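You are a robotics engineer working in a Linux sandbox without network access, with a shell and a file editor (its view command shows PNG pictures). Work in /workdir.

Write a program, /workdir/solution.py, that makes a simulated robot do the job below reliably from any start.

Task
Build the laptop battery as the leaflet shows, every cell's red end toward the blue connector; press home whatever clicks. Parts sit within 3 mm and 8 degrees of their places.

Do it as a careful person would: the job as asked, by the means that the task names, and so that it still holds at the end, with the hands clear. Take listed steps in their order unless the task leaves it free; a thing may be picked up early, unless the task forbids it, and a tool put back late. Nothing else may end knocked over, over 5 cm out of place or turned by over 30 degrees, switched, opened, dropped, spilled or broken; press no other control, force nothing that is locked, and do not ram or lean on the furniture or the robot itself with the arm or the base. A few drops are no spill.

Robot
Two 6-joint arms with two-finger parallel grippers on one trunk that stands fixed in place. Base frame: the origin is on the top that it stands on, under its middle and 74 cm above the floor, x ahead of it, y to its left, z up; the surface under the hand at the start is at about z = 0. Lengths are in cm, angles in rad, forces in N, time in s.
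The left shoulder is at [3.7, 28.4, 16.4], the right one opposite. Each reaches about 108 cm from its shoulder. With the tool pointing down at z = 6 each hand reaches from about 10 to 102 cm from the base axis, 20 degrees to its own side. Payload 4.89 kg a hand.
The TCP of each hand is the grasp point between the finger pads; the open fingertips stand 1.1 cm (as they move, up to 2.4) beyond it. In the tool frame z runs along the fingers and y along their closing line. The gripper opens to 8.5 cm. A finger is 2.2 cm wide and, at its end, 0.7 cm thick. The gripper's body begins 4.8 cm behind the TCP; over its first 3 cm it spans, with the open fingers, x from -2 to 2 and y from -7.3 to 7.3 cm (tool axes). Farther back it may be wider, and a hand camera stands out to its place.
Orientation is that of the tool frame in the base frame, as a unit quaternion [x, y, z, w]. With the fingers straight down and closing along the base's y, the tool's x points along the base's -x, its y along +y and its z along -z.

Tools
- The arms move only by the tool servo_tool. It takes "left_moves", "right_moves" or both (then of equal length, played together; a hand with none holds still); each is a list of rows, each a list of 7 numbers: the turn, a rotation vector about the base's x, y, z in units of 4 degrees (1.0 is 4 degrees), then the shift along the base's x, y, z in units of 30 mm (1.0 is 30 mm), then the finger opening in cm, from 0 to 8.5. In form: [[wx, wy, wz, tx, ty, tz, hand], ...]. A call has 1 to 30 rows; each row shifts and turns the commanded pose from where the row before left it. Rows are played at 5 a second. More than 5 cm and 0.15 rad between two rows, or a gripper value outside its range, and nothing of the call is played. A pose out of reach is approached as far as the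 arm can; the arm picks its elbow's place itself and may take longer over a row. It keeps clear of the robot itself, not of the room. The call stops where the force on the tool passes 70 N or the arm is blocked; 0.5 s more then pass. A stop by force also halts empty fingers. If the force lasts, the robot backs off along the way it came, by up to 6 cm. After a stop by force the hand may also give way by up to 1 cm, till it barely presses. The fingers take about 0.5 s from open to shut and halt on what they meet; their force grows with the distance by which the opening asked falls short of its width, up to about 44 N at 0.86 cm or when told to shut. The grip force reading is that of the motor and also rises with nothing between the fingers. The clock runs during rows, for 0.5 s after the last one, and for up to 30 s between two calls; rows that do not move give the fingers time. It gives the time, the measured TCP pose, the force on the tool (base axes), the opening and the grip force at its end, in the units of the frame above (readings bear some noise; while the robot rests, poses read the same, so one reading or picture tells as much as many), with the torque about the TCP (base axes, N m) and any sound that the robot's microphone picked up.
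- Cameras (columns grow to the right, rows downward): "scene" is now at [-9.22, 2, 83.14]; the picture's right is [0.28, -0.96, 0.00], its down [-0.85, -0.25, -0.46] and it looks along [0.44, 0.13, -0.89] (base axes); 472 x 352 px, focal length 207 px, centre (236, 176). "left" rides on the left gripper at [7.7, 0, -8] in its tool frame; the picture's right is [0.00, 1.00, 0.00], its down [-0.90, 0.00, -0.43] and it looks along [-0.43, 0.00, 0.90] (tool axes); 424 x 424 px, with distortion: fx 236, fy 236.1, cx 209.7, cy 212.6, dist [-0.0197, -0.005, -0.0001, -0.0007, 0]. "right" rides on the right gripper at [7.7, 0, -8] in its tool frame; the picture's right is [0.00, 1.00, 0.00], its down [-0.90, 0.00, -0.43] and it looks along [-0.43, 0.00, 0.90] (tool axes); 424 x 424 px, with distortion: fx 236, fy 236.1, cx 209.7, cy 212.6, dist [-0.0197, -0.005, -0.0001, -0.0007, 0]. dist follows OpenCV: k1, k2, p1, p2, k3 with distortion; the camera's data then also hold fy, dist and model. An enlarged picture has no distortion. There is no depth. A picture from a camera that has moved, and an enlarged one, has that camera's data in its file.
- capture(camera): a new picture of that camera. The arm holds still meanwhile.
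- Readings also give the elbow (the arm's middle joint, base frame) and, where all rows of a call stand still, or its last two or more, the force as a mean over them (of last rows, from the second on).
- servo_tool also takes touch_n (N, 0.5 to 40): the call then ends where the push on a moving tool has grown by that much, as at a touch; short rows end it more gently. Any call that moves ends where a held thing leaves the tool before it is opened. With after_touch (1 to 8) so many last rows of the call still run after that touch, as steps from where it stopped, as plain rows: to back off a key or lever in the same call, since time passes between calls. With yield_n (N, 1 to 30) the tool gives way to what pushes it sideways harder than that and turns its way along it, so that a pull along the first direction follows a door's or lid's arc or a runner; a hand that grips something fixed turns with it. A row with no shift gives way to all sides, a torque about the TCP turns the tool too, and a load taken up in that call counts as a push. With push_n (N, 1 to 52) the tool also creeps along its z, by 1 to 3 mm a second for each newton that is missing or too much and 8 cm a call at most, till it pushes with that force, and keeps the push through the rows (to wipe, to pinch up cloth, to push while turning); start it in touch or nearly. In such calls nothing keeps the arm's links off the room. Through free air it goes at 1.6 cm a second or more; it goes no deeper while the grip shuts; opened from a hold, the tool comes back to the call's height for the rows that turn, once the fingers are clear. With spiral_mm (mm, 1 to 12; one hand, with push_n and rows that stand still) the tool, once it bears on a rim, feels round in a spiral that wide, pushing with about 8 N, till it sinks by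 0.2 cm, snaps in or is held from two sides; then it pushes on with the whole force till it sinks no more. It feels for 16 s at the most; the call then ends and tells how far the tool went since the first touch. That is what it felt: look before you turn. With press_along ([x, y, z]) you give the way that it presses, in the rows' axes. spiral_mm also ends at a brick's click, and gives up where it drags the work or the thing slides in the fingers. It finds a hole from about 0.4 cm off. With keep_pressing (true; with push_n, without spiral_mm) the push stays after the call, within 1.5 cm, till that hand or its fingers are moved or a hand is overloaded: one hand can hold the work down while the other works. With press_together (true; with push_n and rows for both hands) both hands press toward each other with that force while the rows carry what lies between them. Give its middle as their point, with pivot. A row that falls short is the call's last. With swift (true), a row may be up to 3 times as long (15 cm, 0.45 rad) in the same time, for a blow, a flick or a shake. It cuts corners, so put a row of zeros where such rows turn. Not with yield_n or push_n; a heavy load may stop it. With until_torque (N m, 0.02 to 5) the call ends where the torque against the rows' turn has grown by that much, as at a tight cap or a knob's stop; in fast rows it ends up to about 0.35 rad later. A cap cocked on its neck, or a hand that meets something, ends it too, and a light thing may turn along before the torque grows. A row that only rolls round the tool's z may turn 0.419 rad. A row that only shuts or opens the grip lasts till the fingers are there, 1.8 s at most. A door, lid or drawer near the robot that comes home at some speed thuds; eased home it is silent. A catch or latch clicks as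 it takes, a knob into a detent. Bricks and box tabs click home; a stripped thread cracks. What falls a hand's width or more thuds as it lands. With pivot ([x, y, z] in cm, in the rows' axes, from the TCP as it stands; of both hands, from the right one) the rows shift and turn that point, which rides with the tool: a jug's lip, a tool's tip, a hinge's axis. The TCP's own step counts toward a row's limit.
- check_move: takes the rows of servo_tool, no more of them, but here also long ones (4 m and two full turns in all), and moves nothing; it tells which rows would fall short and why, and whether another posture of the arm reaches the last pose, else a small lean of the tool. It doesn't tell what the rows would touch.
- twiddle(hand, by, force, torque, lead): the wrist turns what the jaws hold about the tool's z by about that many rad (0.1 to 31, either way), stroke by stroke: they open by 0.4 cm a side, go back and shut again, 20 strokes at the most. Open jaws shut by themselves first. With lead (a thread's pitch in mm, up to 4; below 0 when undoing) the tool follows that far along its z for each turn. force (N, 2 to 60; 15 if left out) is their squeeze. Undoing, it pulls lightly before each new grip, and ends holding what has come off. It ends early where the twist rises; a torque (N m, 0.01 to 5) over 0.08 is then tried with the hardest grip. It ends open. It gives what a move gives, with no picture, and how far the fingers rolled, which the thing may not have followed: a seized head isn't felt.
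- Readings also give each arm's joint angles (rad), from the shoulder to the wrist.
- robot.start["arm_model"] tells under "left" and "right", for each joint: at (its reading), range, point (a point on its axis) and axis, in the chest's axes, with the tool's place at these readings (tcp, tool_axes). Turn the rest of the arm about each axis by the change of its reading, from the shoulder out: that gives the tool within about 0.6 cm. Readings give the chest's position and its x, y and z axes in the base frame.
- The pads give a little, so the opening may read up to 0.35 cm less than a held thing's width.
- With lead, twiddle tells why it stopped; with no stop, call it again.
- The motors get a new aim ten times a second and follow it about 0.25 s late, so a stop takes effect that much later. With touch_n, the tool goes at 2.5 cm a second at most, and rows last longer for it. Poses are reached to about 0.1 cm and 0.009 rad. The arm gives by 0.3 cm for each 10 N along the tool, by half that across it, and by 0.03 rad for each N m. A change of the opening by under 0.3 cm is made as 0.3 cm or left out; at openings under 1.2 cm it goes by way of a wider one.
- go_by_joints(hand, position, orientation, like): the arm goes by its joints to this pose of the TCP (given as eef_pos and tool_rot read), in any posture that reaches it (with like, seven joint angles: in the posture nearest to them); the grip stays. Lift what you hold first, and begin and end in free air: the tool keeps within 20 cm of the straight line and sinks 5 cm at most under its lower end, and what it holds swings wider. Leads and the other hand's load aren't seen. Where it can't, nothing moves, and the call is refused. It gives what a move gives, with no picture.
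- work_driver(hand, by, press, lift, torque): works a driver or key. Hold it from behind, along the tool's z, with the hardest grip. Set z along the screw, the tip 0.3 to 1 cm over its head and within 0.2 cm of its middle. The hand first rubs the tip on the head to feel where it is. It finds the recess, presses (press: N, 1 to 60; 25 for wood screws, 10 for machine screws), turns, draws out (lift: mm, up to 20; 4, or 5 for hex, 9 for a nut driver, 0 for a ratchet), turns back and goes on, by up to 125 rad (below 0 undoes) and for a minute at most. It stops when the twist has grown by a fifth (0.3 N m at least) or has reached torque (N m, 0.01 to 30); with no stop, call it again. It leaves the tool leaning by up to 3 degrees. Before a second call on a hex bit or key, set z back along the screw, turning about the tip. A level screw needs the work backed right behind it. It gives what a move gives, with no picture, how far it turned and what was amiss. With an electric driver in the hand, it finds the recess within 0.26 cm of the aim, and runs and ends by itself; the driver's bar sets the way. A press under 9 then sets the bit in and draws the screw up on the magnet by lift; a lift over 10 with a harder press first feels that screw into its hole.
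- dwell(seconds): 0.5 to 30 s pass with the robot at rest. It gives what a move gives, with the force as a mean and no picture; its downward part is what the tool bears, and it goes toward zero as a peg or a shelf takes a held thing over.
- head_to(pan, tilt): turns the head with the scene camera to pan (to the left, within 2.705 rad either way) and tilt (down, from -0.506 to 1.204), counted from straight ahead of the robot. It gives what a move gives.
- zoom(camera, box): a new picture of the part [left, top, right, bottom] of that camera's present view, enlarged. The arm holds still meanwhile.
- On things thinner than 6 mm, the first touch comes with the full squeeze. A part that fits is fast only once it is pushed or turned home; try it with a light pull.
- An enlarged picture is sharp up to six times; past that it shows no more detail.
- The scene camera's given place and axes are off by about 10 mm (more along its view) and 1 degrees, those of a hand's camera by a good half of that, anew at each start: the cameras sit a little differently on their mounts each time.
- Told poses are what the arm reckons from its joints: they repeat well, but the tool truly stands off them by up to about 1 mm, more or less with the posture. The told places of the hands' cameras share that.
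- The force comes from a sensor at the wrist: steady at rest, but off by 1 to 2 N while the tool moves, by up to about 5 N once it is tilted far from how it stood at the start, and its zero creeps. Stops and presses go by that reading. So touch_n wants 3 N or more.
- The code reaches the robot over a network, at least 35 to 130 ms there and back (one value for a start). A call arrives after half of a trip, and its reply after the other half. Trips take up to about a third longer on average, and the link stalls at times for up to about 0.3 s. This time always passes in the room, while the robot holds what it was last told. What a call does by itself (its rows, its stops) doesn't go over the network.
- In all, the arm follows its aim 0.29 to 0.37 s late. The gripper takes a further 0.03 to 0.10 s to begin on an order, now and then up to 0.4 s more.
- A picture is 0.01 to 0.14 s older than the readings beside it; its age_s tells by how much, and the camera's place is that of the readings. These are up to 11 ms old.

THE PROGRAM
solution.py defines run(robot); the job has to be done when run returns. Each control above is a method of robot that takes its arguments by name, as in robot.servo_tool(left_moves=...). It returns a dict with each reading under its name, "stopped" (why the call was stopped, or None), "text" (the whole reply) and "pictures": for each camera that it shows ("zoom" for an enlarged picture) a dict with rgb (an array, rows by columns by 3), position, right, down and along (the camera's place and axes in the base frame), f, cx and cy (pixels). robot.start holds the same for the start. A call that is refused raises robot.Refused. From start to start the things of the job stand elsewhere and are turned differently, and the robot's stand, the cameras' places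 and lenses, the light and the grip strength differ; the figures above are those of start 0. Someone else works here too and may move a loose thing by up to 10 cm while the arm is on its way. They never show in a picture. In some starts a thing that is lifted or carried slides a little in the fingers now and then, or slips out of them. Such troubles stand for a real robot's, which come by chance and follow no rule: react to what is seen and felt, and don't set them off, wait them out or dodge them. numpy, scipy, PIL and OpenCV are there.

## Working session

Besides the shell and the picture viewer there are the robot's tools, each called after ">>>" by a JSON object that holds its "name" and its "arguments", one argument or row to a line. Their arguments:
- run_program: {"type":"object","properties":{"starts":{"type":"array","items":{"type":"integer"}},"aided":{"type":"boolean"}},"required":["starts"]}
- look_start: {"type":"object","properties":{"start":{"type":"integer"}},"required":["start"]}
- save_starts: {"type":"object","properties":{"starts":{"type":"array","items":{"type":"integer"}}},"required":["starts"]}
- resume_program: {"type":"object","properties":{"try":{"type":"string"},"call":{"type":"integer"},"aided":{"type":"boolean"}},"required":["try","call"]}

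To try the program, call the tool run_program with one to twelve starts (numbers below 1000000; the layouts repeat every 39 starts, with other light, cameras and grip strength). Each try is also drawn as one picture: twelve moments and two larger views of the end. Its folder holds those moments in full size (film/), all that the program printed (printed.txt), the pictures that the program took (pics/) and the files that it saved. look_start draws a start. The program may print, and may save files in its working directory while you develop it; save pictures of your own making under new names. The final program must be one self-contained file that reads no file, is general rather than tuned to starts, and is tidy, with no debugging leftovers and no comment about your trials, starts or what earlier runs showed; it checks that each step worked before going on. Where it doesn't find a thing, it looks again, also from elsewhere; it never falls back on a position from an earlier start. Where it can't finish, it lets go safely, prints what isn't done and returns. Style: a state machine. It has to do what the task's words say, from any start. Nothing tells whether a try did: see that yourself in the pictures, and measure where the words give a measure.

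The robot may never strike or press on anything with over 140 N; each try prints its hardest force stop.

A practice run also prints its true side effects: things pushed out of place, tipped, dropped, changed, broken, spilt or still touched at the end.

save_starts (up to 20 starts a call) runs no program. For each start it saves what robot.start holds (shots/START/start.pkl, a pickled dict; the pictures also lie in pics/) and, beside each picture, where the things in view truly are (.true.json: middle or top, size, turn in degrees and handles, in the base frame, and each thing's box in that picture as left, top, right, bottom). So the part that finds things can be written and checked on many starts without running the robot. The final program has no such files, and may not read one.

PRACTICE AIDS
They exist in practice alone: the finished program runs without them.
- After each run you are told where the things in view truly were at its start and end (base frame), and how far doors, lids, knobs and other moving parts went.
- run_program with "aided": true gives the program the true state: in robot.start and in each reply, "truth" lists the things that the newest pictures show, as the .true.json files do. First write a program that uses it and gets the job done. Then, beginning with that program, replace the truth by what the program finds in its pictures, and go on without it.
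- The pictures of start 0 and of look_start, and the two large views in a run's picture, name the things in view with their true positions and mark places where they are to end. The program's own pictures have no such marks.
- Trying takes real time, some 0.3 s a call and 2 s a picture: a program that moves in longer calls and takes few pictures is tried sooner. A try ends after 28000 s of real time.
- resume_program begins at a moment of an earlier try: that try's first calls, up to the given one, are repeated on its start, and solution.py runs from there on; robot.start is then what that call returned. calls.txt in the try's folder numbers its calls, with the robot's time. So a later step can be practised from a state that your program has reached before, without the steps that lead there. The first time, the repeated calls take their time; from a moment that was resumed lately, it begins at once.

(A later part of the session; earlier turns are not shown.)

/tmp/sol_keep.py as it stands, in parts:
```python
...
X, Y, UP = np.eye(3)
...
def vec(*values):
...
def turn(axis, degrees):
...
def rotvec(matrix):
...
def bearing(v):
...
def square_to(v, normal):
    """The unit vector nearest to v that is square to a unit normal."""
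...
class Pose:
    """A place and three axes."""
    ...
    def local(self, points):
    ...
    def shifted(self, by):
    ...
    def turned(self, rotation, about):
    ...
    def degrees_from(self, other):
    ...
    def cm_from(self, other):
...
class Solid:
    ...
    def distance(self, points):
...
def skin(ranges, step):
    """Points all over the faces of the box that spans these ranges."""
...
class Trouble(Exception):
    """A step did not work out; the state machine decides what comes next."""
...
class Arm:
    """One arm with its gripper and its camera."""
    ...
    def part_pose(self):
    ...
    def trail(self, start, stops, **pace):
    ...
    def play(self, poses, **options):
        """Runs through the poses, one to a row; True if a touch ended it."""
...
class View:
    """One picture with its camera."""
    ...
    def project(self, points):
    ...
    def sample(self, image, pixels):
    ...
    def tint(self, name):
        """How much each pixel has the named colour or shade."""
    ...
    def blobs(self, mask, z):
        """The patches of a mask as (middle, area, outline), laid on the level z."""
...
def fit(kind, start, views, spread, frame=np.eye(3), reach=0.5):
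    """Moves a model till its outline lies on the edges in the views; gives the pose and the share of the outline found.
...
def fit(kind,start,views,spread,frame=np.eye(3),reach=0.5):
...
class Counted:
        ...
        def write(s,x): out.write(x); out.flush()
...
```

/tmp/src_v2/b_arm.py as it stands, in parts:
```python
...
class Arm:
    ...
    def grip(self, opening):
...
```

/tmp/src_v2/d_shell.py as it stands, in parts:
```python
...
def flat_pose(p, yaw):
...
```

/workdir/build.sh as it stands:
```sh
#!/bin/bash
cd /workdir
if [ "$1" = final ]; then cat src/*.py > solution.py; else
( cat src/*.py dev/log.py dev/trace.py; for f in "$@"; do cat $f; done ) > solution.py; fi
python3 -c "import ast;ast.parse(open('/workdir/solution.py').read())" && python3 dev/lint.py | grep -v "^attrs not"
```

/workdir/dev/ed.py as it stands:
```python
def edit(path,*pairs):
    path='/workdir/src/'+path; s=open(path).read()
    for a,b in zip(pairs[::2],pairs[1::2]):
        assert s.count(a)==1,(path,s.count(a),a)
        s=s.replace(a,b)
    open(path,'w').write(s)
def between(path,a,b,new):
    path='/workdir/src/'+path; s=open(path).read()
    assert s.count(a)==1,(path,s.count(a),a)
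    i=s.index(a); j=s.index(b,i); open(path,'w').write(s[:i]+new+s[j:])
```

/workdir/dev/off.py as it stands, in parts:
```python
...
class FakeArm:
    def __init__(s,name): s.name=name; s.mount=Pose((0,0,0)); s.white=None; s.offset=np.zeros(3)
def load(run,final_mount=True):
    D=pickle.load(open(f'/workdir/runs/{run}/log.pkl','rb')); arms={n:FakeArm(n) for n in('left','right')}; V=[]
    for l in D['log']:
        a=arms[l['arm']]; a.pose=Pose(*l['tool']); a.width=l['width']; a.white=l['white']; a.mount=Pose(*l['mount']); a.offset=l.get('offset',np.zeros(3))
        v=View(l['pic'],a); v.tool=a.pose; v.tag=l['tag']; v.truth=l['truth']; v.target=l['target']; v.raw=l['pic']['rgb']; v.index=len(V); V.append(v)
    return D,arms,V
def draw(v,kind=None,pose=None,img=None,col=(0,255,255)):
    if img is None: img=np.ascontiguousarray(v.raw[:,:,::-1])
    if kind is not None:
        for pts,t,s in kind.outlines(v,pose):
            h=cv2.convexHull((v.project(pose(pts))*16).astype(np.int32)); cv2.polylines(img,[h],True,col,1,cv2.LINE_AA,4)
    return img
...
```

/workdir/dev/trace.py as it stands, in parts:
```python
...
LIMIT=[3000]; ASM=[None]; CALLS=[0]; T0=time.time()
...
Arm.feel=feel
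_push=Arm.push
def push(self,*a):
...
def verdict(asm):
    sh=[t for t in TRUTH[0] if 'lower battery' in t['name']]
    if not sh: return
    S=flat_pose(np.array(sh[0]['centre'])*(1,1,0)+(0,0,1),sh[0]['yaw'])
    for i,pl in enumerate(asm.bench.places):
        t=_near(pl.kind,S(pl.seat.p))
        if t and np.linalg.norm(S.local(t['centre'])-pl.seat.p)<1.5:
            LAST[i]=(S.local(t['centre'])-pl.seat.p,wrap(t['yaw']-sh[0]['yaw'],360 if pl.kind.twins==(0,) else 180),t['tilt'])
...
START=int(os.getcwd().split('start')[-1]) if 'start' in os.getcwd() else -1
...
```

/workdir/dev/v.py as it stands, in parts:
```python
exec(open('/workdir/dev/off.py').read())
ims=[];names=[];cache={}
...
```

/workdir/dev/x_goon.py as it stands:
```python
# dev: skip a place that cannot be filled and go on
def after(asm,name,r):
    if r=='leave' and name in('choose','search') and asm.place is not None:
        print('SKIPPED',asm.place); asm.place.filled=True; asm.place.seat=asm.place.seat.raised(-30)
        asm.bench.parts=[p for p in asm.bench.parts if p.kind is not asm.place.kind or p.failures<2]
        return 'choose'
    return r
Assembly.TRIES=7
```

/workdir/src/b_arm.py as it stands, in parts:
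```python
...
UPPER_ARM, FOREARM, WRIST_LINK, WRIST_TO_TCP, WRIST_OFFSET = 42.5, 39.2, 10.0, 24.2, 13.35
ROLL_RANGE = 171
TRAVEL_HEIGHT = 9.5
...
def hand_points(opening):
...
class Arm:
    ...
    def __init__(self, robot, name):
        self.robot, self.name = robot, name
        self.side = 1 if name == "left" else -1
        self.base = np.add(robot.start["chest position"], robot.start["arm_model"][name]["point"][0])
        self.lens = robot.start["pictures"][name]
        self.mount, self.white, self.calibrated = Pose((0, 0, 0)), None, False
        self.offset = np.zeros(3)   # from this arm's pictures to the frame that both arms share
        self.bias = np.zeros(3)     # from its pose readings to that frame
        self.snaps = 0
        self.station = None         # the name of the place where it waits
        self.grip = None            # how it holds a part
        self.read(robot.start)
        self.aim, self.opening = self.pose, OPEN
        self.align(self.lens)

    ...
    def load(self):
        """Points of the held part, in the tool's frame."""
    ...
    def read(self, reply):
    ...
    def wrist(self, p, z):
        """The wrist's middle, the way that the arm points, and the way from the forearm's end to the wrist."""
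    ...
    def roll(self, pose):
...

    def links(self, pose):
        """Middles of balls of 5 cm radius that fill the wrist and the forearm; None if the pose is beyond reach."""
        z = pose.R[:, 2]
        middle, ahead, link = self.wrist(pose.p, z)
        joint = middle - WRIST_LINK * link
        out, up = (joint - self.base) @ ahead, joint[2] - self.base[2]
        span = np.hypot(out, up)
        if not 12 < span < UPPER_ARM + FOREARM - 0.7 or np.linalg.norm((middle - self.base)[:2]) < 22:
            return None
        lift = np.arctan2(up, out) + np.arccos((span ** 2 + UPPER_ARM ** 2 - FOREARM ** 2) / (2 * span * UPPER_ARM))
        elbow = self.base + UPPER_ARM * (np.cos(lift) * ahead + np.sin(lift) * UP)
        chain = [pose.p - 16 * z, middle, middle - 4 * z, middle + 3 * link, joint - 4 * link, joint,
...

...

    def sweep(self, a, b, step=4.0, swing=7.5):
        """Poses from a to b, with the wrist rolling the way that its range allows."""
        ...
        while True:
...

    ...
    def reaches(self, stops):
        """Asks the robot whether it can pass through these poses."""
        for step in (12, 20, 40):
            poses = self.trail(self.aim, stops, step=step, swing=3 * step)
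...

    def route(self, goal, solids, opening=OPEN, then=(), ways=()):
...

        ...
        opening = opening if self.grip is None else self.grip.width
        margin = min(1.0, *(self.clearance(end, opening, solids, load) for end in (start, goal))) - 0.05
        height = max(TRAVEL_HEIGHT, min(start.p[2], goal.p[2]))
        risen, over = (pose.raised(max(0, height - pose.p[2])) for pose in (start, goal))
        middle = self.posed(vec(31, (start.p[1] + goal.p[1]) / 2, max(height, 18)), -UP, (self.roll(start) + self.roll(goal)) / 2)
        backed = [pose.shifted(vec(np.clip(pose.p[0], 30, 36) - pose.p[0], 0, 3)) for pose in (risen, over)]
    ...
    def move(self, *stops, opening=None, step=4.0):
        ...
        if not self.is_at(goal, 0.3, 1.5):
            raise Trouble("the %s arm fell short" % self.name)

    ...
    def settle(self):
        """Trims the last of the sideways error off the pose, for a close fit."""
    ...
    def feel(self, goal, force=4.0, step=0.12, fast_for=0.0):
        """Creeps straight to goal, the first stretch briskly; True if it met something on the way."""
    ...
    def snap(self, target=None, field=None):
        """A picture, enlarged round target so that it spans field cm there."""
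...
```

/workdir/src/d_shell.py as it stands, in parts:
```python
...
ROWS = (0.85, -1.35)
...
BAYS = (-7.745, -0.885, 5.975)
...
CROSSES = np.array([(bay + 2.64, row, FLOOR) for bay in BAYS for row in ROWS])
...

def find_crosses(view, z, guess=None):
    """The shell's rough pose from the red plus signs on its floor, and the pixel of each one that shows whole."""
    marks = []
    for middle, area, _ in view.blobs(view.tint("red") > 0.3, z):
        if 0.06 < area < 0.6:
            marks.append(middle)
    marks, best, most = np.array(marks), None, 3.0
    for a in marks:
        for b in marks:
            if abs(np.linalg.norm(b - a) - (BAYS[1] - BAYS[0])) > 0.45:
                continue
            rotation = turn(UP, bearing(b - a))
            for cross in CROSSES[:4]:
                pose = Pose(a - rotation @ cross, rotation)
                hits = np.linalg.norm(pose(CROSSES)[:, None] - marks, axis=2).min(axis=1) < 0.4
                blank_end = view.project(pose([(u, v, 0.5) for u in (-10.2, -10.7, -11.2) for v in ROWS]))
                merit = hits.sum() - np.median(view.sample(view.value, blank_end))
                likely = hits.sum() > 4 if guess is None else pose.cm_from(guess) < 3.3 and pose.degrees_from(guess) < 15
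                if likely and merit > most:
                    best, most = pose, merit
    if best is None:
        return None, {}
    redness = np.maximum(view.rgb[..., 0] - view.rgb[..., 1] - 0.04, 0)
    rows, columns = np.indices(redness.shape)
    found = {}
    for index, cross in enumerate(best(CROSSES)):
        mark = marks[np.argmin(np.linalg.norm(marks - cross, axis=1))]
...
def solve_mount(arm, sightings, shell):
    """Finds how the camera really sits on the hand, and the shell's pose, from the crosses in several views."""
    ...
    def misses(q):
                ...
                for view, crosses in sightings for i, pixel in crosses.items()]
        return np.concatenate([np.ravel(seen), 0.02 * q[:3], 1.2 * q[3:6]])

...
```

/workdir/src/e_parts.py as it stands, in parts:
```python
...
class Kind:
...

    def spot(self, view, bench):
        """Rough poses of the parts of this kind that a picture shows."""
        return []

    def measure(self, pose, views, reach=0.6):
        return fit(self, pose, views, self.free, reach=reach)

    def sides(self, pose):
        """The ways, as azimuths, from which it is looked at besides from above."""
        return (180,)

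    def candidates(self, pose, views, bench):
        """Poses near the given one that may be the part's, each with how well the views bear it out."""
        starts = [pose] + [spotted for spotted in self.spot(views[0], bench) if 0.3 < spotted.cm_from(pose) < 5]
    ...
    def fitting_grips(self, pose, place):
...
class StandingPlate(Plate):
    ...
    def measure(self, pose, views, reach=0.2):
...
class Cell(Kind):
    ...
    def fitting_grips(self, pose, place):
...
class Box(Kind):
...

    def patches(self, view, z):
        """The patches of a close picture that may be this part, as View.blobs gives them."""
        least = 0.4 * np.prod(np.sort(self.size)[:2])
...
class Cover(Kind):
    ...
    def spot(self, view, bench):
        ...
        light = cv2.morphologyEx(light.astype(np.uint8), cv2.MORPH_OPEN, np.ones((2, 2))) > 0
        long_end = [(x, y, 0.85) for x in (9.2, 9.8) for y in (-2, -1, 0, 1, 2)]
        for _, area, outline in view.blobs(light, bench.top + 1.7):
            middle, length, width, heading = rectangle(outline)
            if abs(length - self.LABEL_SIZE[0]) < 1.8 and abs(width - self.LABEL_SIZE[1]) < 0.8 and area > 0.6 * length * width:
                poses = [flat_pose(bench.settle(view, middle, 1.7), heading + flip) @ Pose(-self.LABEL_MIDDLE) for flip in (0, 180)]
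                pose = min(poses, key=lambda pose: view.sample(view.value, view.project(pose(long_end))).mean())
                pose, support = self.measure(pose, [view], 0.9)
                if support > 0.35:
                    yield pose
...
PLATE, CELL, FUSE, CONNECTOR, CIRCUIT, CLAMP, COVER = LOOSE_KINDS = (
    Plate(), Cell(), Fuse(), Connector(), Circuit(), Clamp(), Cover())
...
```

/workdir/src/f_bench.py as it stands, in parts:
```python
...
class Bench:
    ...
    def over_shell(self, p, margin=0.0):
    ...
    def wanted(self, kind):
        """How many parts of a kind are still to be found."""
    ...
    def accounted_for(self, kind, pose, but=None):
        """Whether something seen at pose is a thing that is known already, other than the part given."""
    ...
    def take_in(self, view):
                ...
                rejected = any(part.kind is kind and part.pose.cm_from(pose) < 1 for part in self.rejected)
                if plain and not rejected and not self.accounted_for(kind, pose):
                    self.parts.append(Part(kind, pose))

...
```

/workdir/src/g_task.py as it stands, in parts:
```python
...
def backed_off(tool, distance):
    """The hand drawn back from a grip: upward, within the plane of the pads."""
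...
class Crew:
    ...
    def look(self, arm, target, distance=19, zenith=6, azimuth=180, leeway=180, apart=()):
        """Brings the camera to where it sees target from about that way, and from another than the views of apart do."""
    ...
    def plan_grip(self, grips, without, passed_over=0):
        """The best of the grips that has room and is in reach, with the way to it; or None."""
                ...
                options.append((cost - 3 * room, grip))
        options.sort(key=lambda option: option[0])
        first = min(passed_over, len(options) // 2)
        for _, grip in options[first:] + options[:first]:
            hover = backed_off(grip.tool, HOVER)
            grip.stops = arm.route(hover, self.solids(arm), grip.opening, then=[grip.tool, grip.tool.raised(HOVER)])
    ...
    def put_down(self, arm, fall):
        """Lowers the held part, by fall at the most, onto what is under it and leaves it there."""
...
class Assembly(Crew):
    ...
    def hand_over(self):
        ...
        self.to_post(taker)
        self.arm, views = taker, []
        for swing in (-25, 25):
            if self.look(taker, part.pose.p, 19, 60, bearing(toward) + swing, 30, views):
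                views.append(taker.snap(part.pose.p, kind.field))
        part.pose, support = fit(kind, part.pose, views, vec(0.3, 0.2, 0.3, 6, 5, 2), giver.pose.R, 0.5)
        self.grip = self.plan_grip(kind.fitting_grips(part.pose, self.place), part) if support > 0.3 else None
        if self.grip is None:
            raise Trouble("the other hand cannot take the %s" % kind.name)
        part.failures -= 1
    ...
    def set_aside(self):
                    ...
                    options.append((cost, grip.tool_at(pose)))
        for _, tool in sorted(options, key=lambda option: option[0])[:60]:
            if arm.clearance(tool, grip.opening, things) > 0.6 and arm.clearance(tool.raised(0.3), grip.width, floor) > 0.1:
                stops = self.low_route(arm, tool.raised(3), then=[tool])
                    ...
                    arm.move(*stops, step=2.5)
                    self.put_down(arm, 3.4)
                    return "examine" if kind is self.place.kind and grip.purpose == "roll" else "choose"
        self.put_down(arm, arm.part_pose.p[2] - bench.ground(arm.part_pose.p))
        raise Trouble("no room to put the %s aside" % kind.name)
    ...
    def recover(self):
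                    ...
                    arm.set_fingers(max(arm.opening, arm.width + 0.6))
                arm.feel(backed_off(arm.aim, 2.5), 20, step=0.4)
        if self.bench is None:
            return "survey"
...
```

View /tmp/m.png

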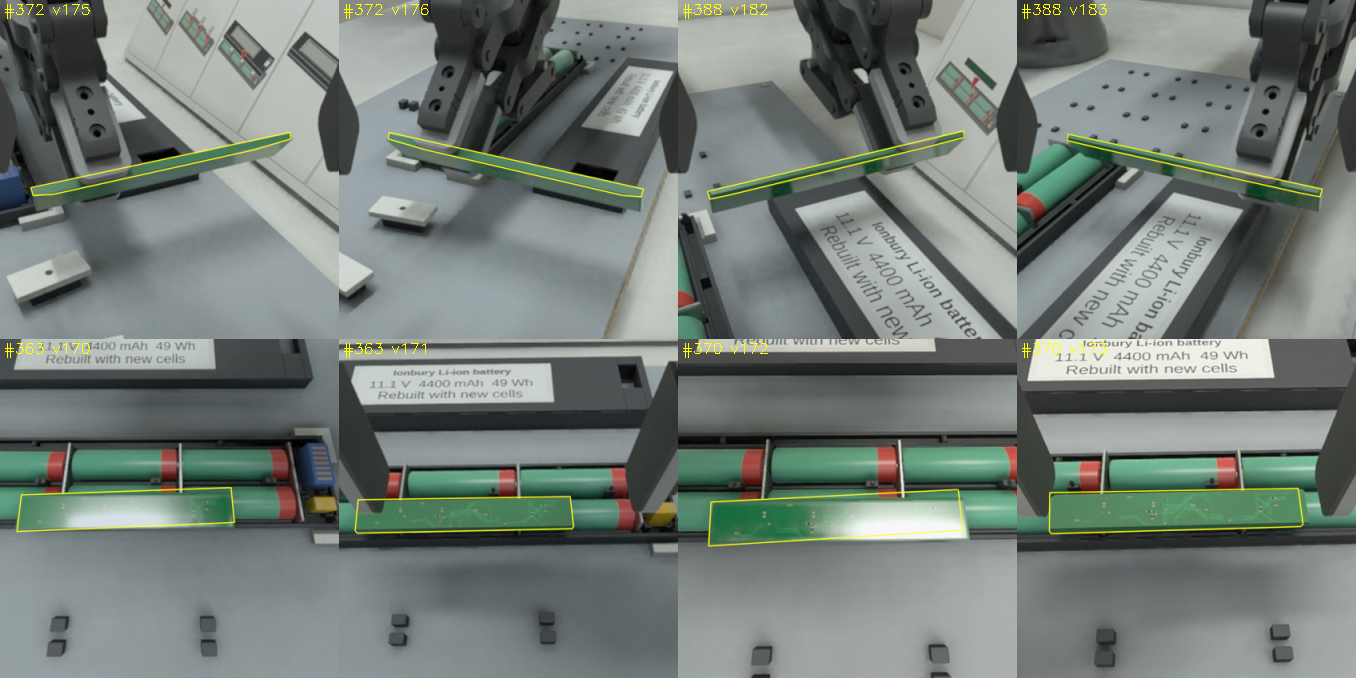

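```bash
cd /workdir && python3 dev/v.py 0.8 4 021_start17:#424,#425,169 021_start9:103,104,107,108; grep -n "set_aside: the part slipped" -B30 -A25 runs/021_start0/trace.txt | cut -c1-180
```

```text
169 search [36.02  6.25 23.92] [ 0.03 -0.   -1.  ] [32.17  6.34  1.8 ]
103 examine [44.22 22.23 12.82] [-0.    0.01 -1.  ] [38.49 22.22  1.89]
104 examine [34.93 22.22  9.01] [-0.05  0.   -1.  ] [38.49 22.22  1.89]
107 examine [44.7   9.26 18.43] [ 0.  0. -1.] [39.51  9.22  1.92]
108 examine [32.58  9.28 13.66] [-0.05 -0.   -1.  ] [39.51  9.22  1.92]
215-[set_aside] t=690 call=551 
216-   feel (4,) touch left [ 0.01 -0.03  0.46] F [ 1.1 -0.7  0.8] w 1.2 
217-[examine] t=706 call=566 thermal fuse [10.88 -1.59]
218-   recognise rmal fuse v[114, 115, 116] #227 sup 0.90 [19.58 -5.49  1.81] y90.2 t0.0 R2[ 0. -0.  1.] T[19.6, -5.5, 1.7] y90 t0
219-   plan right fit cost 0.3 open 1.60 roll 40 z[ 0.  0. -1.] 0.7s
220-[pick] t=714 call=576 
221-   #228 rmal fuse v[117] sup 0.97 [19.51 -5.48  1.81] y89.1 t0.0 d[-0.06  0.   -0.  ] w[ 0.  -0.  -1.1] T[19.6, -5.5, 1.7] y90 t0
222-   take w 0.72 (0.70) F [-1.6 -0.2  0. ]
223-[insert] t=726 call=583 
224-   #229 rmal fuse v[118] sup 0.66 [28.19 -5.36  4.56] y89.8 t0.0 d[0.01 0.   0.01] w[-0. -0.  0.] T[28.3, -5.4, 4.5] y90 t1
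225-   #230 rmal fuse v[118] sup 0.66 [28.19 -5.35  4.54] y89.8 t0.3 d[-0.    0.    0.03] w[-0.  -0.3  0. ] T[28.3, -5.4, 4.5] y90 t1
226-   HOLD rmal fuse truth-expected (tool axes) [ 0.03 -0.12  0.06] tilt 1; taken [-0.02 -0.01 -0.01]
227-   feel (10,) touch left [-0.01 -0.03  0.6 ] F [-2.2  0.   2.1] w 0.67  in shell [ 0.03 -0.01  0.1 ]
228-[press] t=740 call=593 
229-   feel (5,) touch left [ 0.05 -0.    0.83] F [-2.  -0.7 -0.1] w 0.0 
230-   !! heard: snap t=747.7 [28.3  -5.32  5.54]
231-   push snaps 1 F [-4.1 -4.3 15.8] dz -0.16
232-   feel (5,) touch left [-0.03 -0.    0.73] F [-2.1  0.3  0. ] w 0.0 
233-   heights [0.03] snapped True
234-[check] t=754 call=602 
235-[examine] t=754 call=602 connector [10.88  0.64]
236-   shell v119 [29.81  5.53  1.11] y-89.91 d[0.01 0.  ] [29.9, 5.5, 2.2]
237-   recognise connector v[121, 122, 123] #239 sup 0.85 [42.34 -8.69  1.71] y-10.0 t90.0 R2[-1.  0.  0.] T[42.4, -8.7, 1.6] y-9 t90
238-   #240 per shell v[121, 122, 123] sup 0.88 [39.45  5.52  1.72] y-90.0 t1.2 d[ 0.05  0.12 -0.31] w[-1.3  1.  -0.1] T[39.5, 5.5, 1.8] y-90 t0
239-   plan right roll cost 3.0 open 3.30 roll 87 z[-0.06  0.57 -0.82] 1.3s
240-[pick] t=771 call=620 
241-   #241 connector v[124] sup 0.91 [42.32 -8.76  1.71] y90.1 t90.0 d[-0.03 -0.07  0.  ] w[0.  0.  0.4] T[42.4, -8.7, 1.6] y-9 t90
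242-   take w 2.40 (2.40) F [ 0.1 -0.5 -0.9]
243-[set_aside] t=783 call=627 
244-   !! stopped in row 20 (right hand): the held thing left the tool; the commanded pose is now the measured one t=788.2 [21.47 -5.59  6.66]
245:set_aside: the part slipped out of the fingers
246-[recover] t=788 call=629 
247-   feel (20,) free left [-0.   -0.02  0.03] F [-2.3 -0.5 -2.5] w 0.6 
248-[examine] t=793 call=632 connector [10.88  0.64]
249-   recognise connector v[125, 126, 127] #251 sup 0.86 [22.38 -4.09  1.69] y5.3 t90.0 R2[-1. -0.  0.] T[22.4, -4.1, 1.6] y121 t90
250-   plan right roll cost 3.0 open 3.30 roll 6 z[-0.29 -0.49 -0.82] 0.9s
251-[pick] t=801 call=642 
252-   #252 connector v[128] sup 0.95 [22.33 -4.09  1.69] y11.8 t90.0 d[-0.05 -0.    0.  ] w[ 0.  -0.   0.1] T[22.4, -4.1, 1.6] y121 t90
253-   take w 2.40 (2.40) F [-2.5  0.6  0.1]
254-[set_aside] t=812 call=649 
255-   feel (4,) touch left [0.04 0.02 0.47] F [ 0.4 -0.6 -0.6] w 2.4 
256-[examine] t=826 call=656 connector [10.88  0.64]
257-   recognise connector v[129, 130, 131] #265 sup 0.86 [19.52 -5.46  2.24] y0.1 t0.0 R2[-0. -0.  1.] T[19.6, -5.5, 2.1] y0 t0
258-   plan right fit cost 0.3 open 3.30 roll -49 z[-0. -0. -1.] 0.9s
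259-[pick] t=834 call=666 
260-   #266 connector v[132] sup 0.97 [19.53 -5.44  2.24] y0.1 t0.1 d[0.01 0.02 0.  ] w[ 0.   0.  -0.1] T[19.6, -5.5, 2.1] y0 t0
261-   take w 2.40 (2.40) F [-1.8 -0.2  0.4]
262-[insert] t=848 call=675 
263-   #267 connector v[133] sup 0.92 [30.52 -5.32  4.96] y90.2 t0.8 d[0.   0.02 0.  ] w[-0.   0.4 -0. ] T[30.6, -5.4, 4.8] y90 t0
264-   #268 connector v[133] sup 0.93 [30.52 -5.31  4.95] y90.2 t1.2 d[-0.01  0.02  0.02] w[-0.   0.8 -0. ] T[30.6, -5.4, 4.8] y90 t0
265-   HOLD connector truth-expected (tool axes) [ 0.05 -0.06  0.17] tilt 0; taken [-0.03  0.    0.  ]
266-   feel (10,) touch left [0.03 0.02 0.94] F [-1.9 -0.5  1.8] w 2.4  in shell [-0.    0.03  0.43]
267-   feel (10,) touch left [0.02 0.   0.67] F [-1.9  0.5  0.8] w 2.4  in shell [-0.01 -0.07  0.17]
268-[press] t=870 call=688 
269-   feel (5,) touch left [-0.04 -0.03  0.88] F [-1.3  0.5  1.2] w 0.0 
270-   !! heard: snap t=878.1 [30.5  -5.33  6.09]
```

View /tmp/m.png

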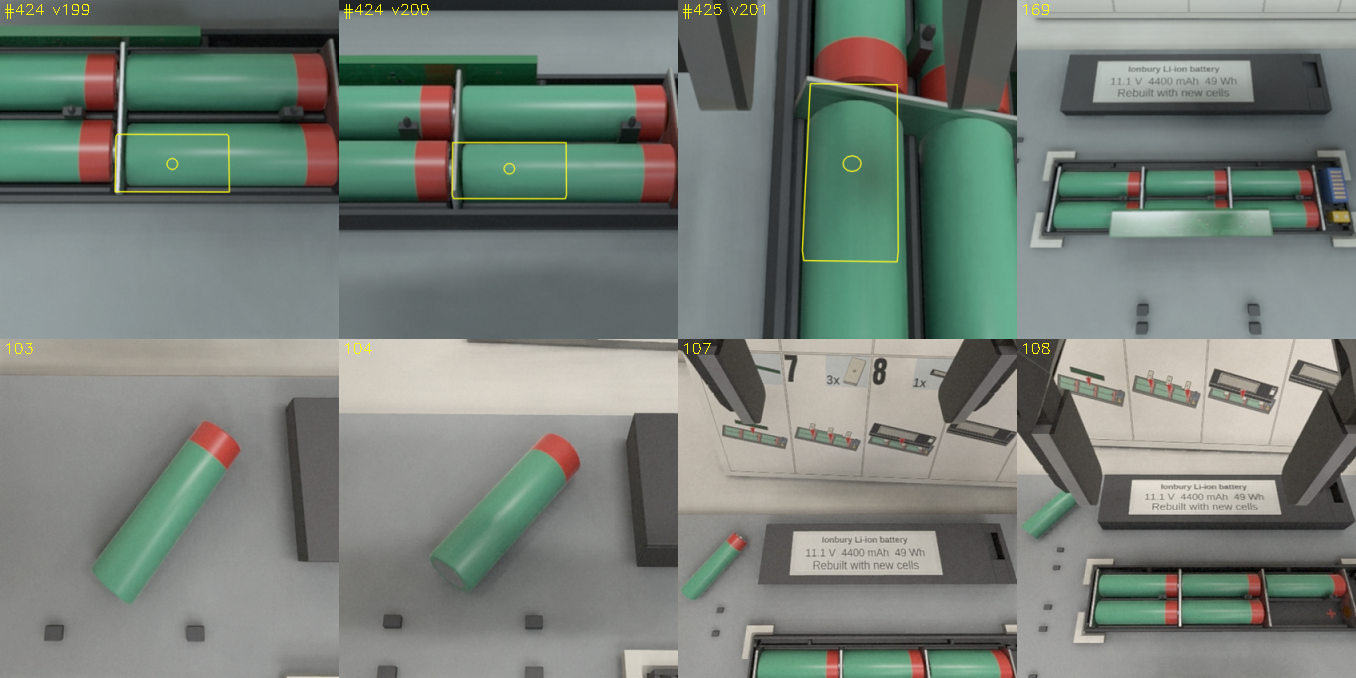

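```bash
cd /workdir && cp -r src /tmp/src_v3 && cat > /tmp/e.py <<'E'
exec(open('/workdir/dev/ed.py').read())
between('d_shell.py','def find_crosses','    redness =','''def find_crosses(view, z, guess=None):
    """The shell's rough pose from the red plus signs on its floor, and the pixel of each one that shows whole."""
    marks = np.array([middle for middle, area, _ in view.blobs(view.tint("red") > 0.3, z) if 0.06 < area < 0.7])
    best, spots, most = None, None, 3.0
    for a, b, cross in product(marks, marks, CROSSES[:4]):
        scale = np.linalg.norm(b - a) / (BAYS[1] - BAYS[0])
        if abs(scale - 1) > 0.2:
            continue
        rotation = turn(UP, bearing(b - a))
        pattern = a + scale * (CROSSES - cross) @ rotation.T
        pose = Pose(pattern.mean(axis=0) - rotation @ CROSSES.mean(axis=0), rotation)
        hits = np.sum(np.linalg.norm(pattern[:, None] - marks, axis=2).min(axis=1) < 0.4)
        blank_end = view.project(a + scale * ([(u, v, 0.5) for u in (-10.2, -10.7, -11.2) for v in ROWS] - cross) @ rotation.T)
        merit = hits - np.median(view.sample(view.value, blank_end))
        likely = hits > 4 if guess is None else pose.cm_from(guess) < 3.3 and pose.degrees_from(guess) < 15
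        if likely and merit > most:
            best, spots, most = pose, pattern, merit
    if best is None:
        return None, {}
''')
edit('d_shell.py','enumerate(best(CROSSES))','enumerate(spots)')
edit('e_parts.py','''        long_end = [(x, y, 0.85) for x in (9.2, 9.8) for y in (-2, -1, 0, 1, 2)]
''','','''                poses = [flat_pose(bench.settle(view, middle, 1.7), heading + flip) @ Pose(-self.LABEL_MIDDLE) for flip in (0, 180)]
                pose = min(poses, key=lambda pose: view.sample(view.value, view.project(pose(long_end))).mean())
                pose, support = self.measure(pose, [view], 0.9)
''','''                pose, support = self.measure(flat_pose(bench.settle(view, middle, 1.7), heading) @ Pose(-self.LABEL_MIDDLE), [view], 0.9)
''','''    def spot(self, view, bench):
        light =''','''    def measure(self, pose, views, reach=0.6):
        """Starts from that of the two poses with the label in the same place whose long end lies on dark."""
        long_end = [(x, y, 0.85) for x in np.linspace(9.5, 11.7, 6) for y in (-2.2, -1.2, 0, 1.2, 2.2)]
        poses = (pose, pose.turned(turn(pose.R[:, 2], 180), pose(self.LABEL_MIDDLE)))
        shades = [sum(view.sample(view.value, view.project(pose(long_end))).mean() for view in views) for pose in poses]
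        return super().measure(poses[int(shades[1] < 0.9 * shades[0])], views, reach)

    def spot(self, view, bench):
        light =''',
'''    def patches(self, view, z):
        for level in (1.22, 1.6, 2.2):''','''    def measure(self, pose, views, reach=0.6):
        pose, support = super().measure(pose, views, reach)
        inside = pose(skin(np.outer(self.size, (-0.35, 0.35)), 0.3))
        return pose, support * np.mean([view.sample(view.saturation, view.project(inside)) < 0.25 for view in views])

    def patches(self, view, z):
        for level in (1.22, 1.6, 2.2):''')
edit('f_bench.py','''                if plain and not rejected and not self.accounted_for(kind, pose):
''','''                likely = self.wanted(kind) > 0 or not self.over_shell(pose.p, 1)
                if plain and likely and not rejected and not self.accounted_for(kind, pose):
''')
between('b_arm.py','    def links(self, pose):','    def sweep(','''    def forearm_end(self, pose):
        """How far out from the shoulder, and how far up, the forearm ends."""
        middle, ahead, link = self.wrist(pose.p, pose.R[:, 2])
        joint = middle - WRIST_LINK * link - self.base
        return joint @ ahead, joint[2]

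    def elbow_room(self, pose):
        """How much farther the wrist is from the shoulder than where the arm folds onto itself."""
        return np.hypot(*self.forearm_end(pose)) - FOLDED

    def links(self, pose):
        """Middles of balls of 5 cm radius that fill the wrist and the forearm; None if the pose is beyond reach."""
        z = pose.R[:, 2]
        middle, ahead, link = self.wrist(pose.p, z)
        joint, (out, up) = middle - WRIST_LINK * link, self.forearm_end(pose)
        span = np.hypot(out, up)
        if not 10 < span < UPPER_ARM + FOREARM - 0.7 or np.linalg.norm((middle - self.base)[:2]) < 20:
            return None
        lift = np.arctan2(up, out) + np.arccos((span ** 2 + UPPER_ARM ** 2 - FOREARM ** 2) / (2 * span * UPPER_ARM))
        elbow = self.base + UPPER_ARM * (np.cos(lift) * ahead + np.sin(lift) * UP)
        chain = [pose.p - 16 * z, middle, middle - 4 * z, middle + 3 * link, joint - 4 * link, joint,
                 self.base + out * ahead + up * UP, elbow]
        return np.vstack([np.linspace(a, b, 4) for a, b in zip(chain, chain[1:])])

    def clearance(self, pose, opening, solids, load=None):
        """The least distance from the hand, its load and the arm to the solids; negative if the pose won't do."""
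        balls = self.links(pose)
        if balls is None:
            return -9.0
        hand = hand_points(round(opening, 1))
        points = pose(hand if load is None else np.vstack([hand, load]))
        least = min(9.0, self.elbow_room(pose), (ROLL_RANGE - abs(self.roll(pose))) / 2)
        for solid in solids:
            least = min(least, solid.distance(balls).min() - 5)
            if solid.distance(pose.p)[0] < 20:
                least = min(least, solid.distance(points).min())
        return least

''')
edit('b_arm.py','ROLL_RANGE = 171','FOLDED, ROLL_RANGE = 17.5, 169',
'for step in (12, 20, 40):','for step in (2.5, 4, 6, 9, 14, 22, 40):',
'''        margin = min(1.0, *(self.clearance(end, opening, solids, load) for end in (start, goal))) - 0.05
''','''        margin = min(1.0, *(self.clearance(end, opening, solids, load) for end in (start, goal))) - 0.05
        if self.links(goal) is None:
            return None
''')
edit('g_task.py','''        self.arm, views = taker, []
        for swing in (-25, 25):
            if self.look(taker, part.pose.p, 19, 60, bearing(toward) + swing, 30, views):
                views.append(taker.snap(part.pose.p, kind.field))
        part.pose, support = fit(kind, part.pose, views, vec(0.3, 0.2, 0.3, 6, 5, 2), giver.pose.R, 0.5)
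        self.grip = self.plan_grip(kind.fitting_grips(part.pose, self.place), part) if support > 0.3 else None
''','''        self.arm, views = taker, []
        for swing in (-25, 25) if kind is PLATE else ():
            if self.look(taker, part.pose.p, 19, 60, bearing(toward) + swing, 30, views):
                views.append(taker.snap(part.pose.p, kind.field))
        pose, support = fit(kind, part.pose, views, vec(0.3, 0.2, 0.3, 6, 5, 2), giver.pose.R, 0.5)
        part.pose = pose if support > 0.3 else part.pose
        self.grip = self.plan_grip(kind.fitting_grips(part.pose, self.place), part)
''',
'''        for _, tool in sorted(options, key=lambda option: option[0])[:60]:
            if arm.clearance(tool, grip.opening, things) > 0.6''','''        options.sort(key=lambda option: option[0])
        self.part.failures += 1
        for _, tool in options[3 * (self.part.failures - 1):][:60]:
            if arm.clearance(tool, grip.opening, things) > 0.6''',
'''                    self.put_down(arm, 3.4)
''','''                    self.put_down(arm, 3.4)
                    self.part.failures = 0
''',
'''                arm.feel(backed_off(arm.aim, 2.5), 20, step=0.4)
''','''                outward = square_to(arm.aim.p - arm.base, UP) * max(0, 2.5 - arm.elbow_room(arm.aim))
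                arm.feel(backed_off(arm.aim, 2.5).shifted(outward), 20, step=0.4)
''')
E
python3 /tmp/e.py && ./build.sh && cat > /tmp/t.py <<'E'
exec(open('/workdir/dev/off.py').read())
D,arms,V=load('021_start3')
shell=flat_pose((34.86,10.53,1.04),-89.95)
print([ (find_crosses(V[i],1.24)[0] or Pose((0,0,0))).p for i in range(0,3)])
S=[(V[i],find_crosses(V[i],1.24,shell)[1]) for i in range(10,17)]
print([len(c) for _,c in S])
a=V[10].arm
p,e=solve_mount(a,S,shell); print(p.p,e,a.mount.p,np.degrees(rotvec(a.mount.R)))
import re
src=open('/workdir/src/d_shell.py').read().replace('0.02 * q[:3], 1.2 * q[3:6]','0.002 * q[:3], 0.12 * q[3:6]'); exec(src)
p,e=solve_mount(a,S,shell); print(p.p,e,a.mount.p,np.degrees(rotvec(a.mount.R)))
for run in ('021_start0','021_start7','021_start9','021_start12','021_start17'):
  D,arms,V=load(run)
  T=[t for v in V[:20] for t in v.truth if 'lower' in t['name']][0]
  shell=flat_pose((*T['centre'][:2],1.0),-90)
  for name in ('left','right'):
    vs=[v for v in V if v.tag=='calibrate' and v.arm.name==name][:7]
    for l in D['log']:
        if l['arm']==name and l['tag']=='calibrate': print(end='')
    a=vs[0].arm; keep=a.mount; a.mount=Pose((0,0,0))
    S=[(v,find_crosses(v,1.2,shell)[1]) for v in vs]
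    for w in (0.02,0.002):
        exec(open('/workdir/src/d_shell.py').read().replace('0.02 * q[:3], 1.2 * q[3:6]','%f * q[:3], %f * q[3:6]'%(w,60*w)))
        p,e=solve_mount(a,S,shell); print(run,name,w,[len(c) for _,c in S],p.p,'%.4f'%e,a.mount.p,np.degrees(rotvec(a.mount.R)))
E
python3 /tmp/t.py
```

```text
unused globals []
attrs never used []
lines 2217 longest 148bash:  6548 Killed                     python3 /tmp/t.py
```

```bash
cd /workdir && free -g | head -2; nproc; du -sh runs; df -h . | tail -1; python3 - <<'E'
s=open('dev/off.py').read()
a=s.index('def load'); b=s.index('def draw')
s=s[:a]+'''class Lazy:
    def __init__(s,D,arms): s.D,s.arms,s.c=D,arms,{}
    def __len__(s): return len(s.D['log'])
    def __getitem__(s,i):
        if isinstance(i,slice): return [s[j] for j in range(*i.indices(len(s)))]
        if i not in s.c:
            if len(s.c)>60: s.c.pop(next(iter(s.c)))
            l=s.D['log'][i]; a=s.arms[l['arm']]; a.pose=Pose(*l['tool']); a.width=l['width']; a.white=l['white']; a.offset=l.get('offset',np.zeros(3))
            v=View(l['pic'],a); v.tool=a.pose; v.tag=l['tag']; v.truth=l['truth']; v.target=l['target']; v.raw=l['pic']['rgb']; v.index=i; s.c[i]=v
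        return s.c[i]
    def tagged(s,tag,arm=None): return [i for i,l in enumerate(s.D['log']) if l['tag']==tag and arm in(None,l['arm'])]
def load(run):
    D=pickle.load(open(f'/workdir/runs/{run}/log.pkl','rb')); arms={n:FakeArm(n) for n in('left','right')}
    for l in D['log']: arms[l['arm']].mount=Pose(*l['mount'])
    return D,arms,Lazy(D,arms)
'''+s[b:]
open('dev/off.py','w').write(s)
E
sed -i "s/vs=\[v for v in V if v.tag=='calibrate' and v.arm.name==name\]\[:7\]/vs=[V[i] for i in V.tagged('calibrate',name)[:7]]/" /tmp/t.py; python3 /tmp/t.py
```

```text
               total        used        free      shared  buff/cache   available
Mem:               3           0           3           0           0           3
2
3.0G	runs
/dev/vda        252G  4.4G   77G   6% /
[array([0., 0., 0.]), array([0., 0., 0.]), array([34.97, 10.94,  1.04])]
[6, 6, 6, 6, 6, 6, 6]
[34.8  10.4   0.98] 0.01080637798070408 [ 0.34 -0.13  1.48] [-0.3   0.29 -0.25]
[34.8  10.4   0.98] 0.010806107975558567 [ 0.34 -0.13  1.48] [-0.3   0.29 -0.25]
021_start0 left 0.02 [6, 6, 6, 6, 6, 6, 6] [29.73  5.53  1.11] 0.0159 [ 0.14 -0.43 -0.71] [ 0.2  -0.08 -0.51]
021_start0 left 0.002 [6, 6, 6, 6, 6, 6, 6] [29.73  5.53  1.11] 0.0159 [ 0.14 -0.43 -0.71] [ 0.2  -0.08 -0.51]
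021_start0 right 0.02 [6, 6, 6, 6, 6, 6, 6] [29.82  5.63  1.  ] 0.0102 [0.6  0.34 0.3 ] [ 0.23 -0.13  0.18]
021_start0 right 0.002 [6, 6, 6, 6, 6, 6, 6] [29.82  5.63  1.  ] 0.0102 [0.6  0.34 0.3 ] [ 0.23 -0.14  0.18]
021_start7 left 0.02 [6, 6, 6, 6, 6, 6, 6] [34.82  5.54  1.03] 0.0106 [-0.72  0.09 -0.1 ] [0.84 0.25 0.36]
021_start7 left 0.002 [6, 6, 6, 6, 6, 6, 6] [34.82  5.54  1.03] 0.0106 [-0.72  0.09 -0.1 ] [0.85 0.26 0.36]
021_start7 right 0.02 [6, 6, 6, 6, 6, 6, 6] [34.9   5.54  0.97] 0.0084 [-0.13 -0.34  0.84] [0.25 0.16 0.03]
021_start7 right 0.002 [6, 6, 6, 6, 6, 6, 6] [34.9   5.54  0.97] 0.0084 [-0.13 -0.34  0.84] [0.25 0.17 0.03]
021_start9 left 0.02 [4, 6, 6, 6, 6, 6, 6] [29.79  5.54  1.03] 0.0136 [-0.44  0.62 -0.34] [-0.07 -0.25 -0.54]
021_start9 left 0.002 [4, 6, 6, 6, 6, 6, 6] [29.79  5.54  1.03] 0.0136 [-0.44  0.62 -0.34] [-0.07 -0.25 -0.54]
021_start9 right 0.02 [6, 6, 6, 6, 6, 6, 6] [29.77  5.56  0.99] 0.0072 [0.55 0.18 0.87] [ 0.3  -0.22  0.24]
021_start9 right 0.002 [6, 6, 6, 6, 6, 6, 6] [29.77  5.56  0.99] 0.0072 [0.55 0.18 0.87] [ 0.3  -0.22  0.24]
021_start12 left 0.02 [6, 6, 6, 6, 6, 6, 6] [34.83 10.53  1.05] 0.0080 [-0.29  0.11  0.31] [-0.46  0.05 -0.14]
021_start12 left 0.002 [6, 6, 6, 6, 6, 6, 6] [34.83 10.53  1.05] 0.0080 [-0.29  0.11  0.31] [-0.46  0.05 -0.14]
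021_start12 right 0.02 [6, 6, 6, 6, 6, 6, 6] [34.81 10.45  0.88] 0.0199 [ 0.29 -0.24 -0.28] [ 0.19 -0.07  0.37]
021_start12 right 0.002 [6, 6, 6, 6, 6, 6, 6] [34.81 10.45  0.88] 0.0199 [ 0.29 -0.24 -0.28] [ 0.19 -0.07  0.37]
021_start17 left 0.02 [6, 6, 6, 6, 6, 6, 6] [29.8   5.5   1.05] 0.0112 [-0.12 -0.12 -0.26] [ 0.15 -0.53  0.31]
021_start17 left 0.002 [6, 6, 6, 6, 6, 6, 6] [29.8   5.5   1.05] 0.0112 [-0.12 -0.12 -0.26] [ 0.16 -0.53  0.31]
021_start17 right 0.02 [6, 6, 6, 6, 6, 6, 6] [29.89  5.43  0.98] 0.0136 [-0.13 -0.24  0.18] [-0.19  0.36  0.18]
021_start17 right 0.002 [6, 6, 6, 6, 6, 6, 6] [29.89  5.43  0.98] 0.0136 [-0.13 -0.24  0.18] [-0.2   0.36  0.18]
```

```bash
cd /workdir && for f in runs/01[789]_*/trace.txt runs/021_*/trace.txt; do awk -v f=$f '/^\[examine\]/{k=$0} /take w/{tk=1} /^\[/{st=$0} /left the tool/{print f, substr(k,index(k,"call")+9), "|", st, "|", substr($0,index($0,"t="))}' $f; done | cut -c6-200
```

```text
017_start17/trace.txt ontact plate [-4.32 -0.25] | [insert] t=103 call=96 contact plate [-4.32 -0.25] |    !! stopped in row 6 (right hand): the held thing left the tool; the commanded pose is no
018_start0/trace.txt cell clamp [-5.71 -0.25] | [insert] t=779 call=682  | t=780.9 [30.09  6.04  8.14]
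018_start0/trace.txt cell clamp [-5.71 -0.25] | [pick] t=1063 call=919  | t=1078.3 [30.31 10.69  7.76]
018_start17/trace.txt cell [-7.75  0.85] | [insert] t=318 call=280  | t=319.9 [30.44 19.27  8.08]
018_start17/trace.txt cell [-7.75 -1.35] | [pick] t=479 call=428  | t=490.1 [37.32 27.69  5.19]
019_start0/trace.txt ontact plate [-11.32  -0.25] | [insert] t=96 call=90  | t=98.6 [24.29  8.04  8.16]
019_start17/trace.txt thermal fuse [10.86 -1.59] | [set_aside] t=464 call=379  | t=468.9 [21.84 -5.45  6.54]
021_start0/trace.txt cell [ 5.97 -1.35] | [insert] t=566 call=447  | t=568.9 [27.36 31.23  9.54]
021_start0/trace.txt connector [10.88  0.64] | [set_aside] t=783 call=627  | t=788.2 [21.47 -5.59  6.66]
021_start17/trace.txt ontact plate [-11.18  -0.25] | [insert] t=101 call=95  | t=104.4 [24.52 12.38  7.95]
021_start17/trace.txt contact plate [-4.32 -0.25] | [insert] t=223 call=186  | t=227.4 [29.68  9.59  7.04]
021_start17/trace.txt cell [-0.89  0.85] | [insert] t=511 call=410  | t=512.6 [39.71 25.4   7.55]
021_start17/trace.txt protection board [-0.89  2.31] | [insert] t=1100 call=866  | t=1102.2 [32.2   6.26  8.38]
021_start7/trace.txt cell [-7.75 -1.35] | [pick] t=446 call=384  | t=460.0 [47.73 29.8   7.04]
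021_start7/trace.txt cell [-7.75 -1.35] | [pick] t=470 call=403  | t=481.2 [48.   29.75  7.  ]
```

```bash
cd /workdir && cat > dev/x_drop.py <<'E'
# dev: let parts fall on the way to their places
RNG=np.random.default_rng(START+SEED if 'SEED' in globals() else START); DROPPED=set(); PROB={'contact plate':0.4,'cell':0.3,'thermal fuse':0.7,'connector':0.7,'protection board':0.7,'cell clamp':0.5,'upper shell':0.7}
_move=Arm.move
def dmove(self,*stops,opening=None,step=4.0):
    asm=ASM[0]
    if TAG[0]=='insert' and self.grip and step==2.5 and id(asm.place) not in DROPPED:
        DROPPED.add(id(asm.place))
        if RNG.random()<PROB[self.grip.kind.name]:
            poses=self.trail(self.aim,list(stops),step=step)
            back=int(RNG.choice([0,0,1,2,3,4]))
            n=max(1,len(poses)-back)
            if n>1: self.play(poses[:n-1])
            self.opening=min(8.5,self.grip.width+0.9)
            try: self.play([poses[n-1]]*3)
            except Trouble: pass
            print('DROP %s back %d at'%(self.grip.kind.name,back),asm.bench.shell.local(self.part_pose.p))
            raise Trouble('the part slipped out of the fingers')
    return _move(self,*stops,opening=opening,step=step)
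Arm.move=dmove
LIMIT[0]=3600
E
python3 - <<'E'
s=open('/workdir/dev/trace.py').read()
if 'fell short' not in s:
    s=s.replace("_push=Arm.push","""_mv=Arm.move
def mv(self,*stops,**k):
    try: return _mv(self,*stops,**k)
    except Trouble as t:
        if 'fell short' in str(t): print('   SHORT goal',stops[-1].p,stops[-1].R[:,2],'pose',self.pose.p,'deg %.1f'%self.pose.degrees_from(stops[-1]),'elbow %.1f roll %d'%(self.elbow_room(self.pose),self.roll(self.pose)),'F',self.force)
        raise
Arm.move=mv
_push=Arm.push""",1)
    s=s.replace("    for i,pl in enumerate(asm.bench.places):\n        t=_near","    for i,pl in enumerate(asm.bench.places):\n        t=_near",1)
    open('/workdir/dev/trace.py','w').write(s)
E
./build.sh dev/x_goon.py dev/x_drop.py
```

```text
unused globals []
attrs never used []
lines 2217 longest 148
```

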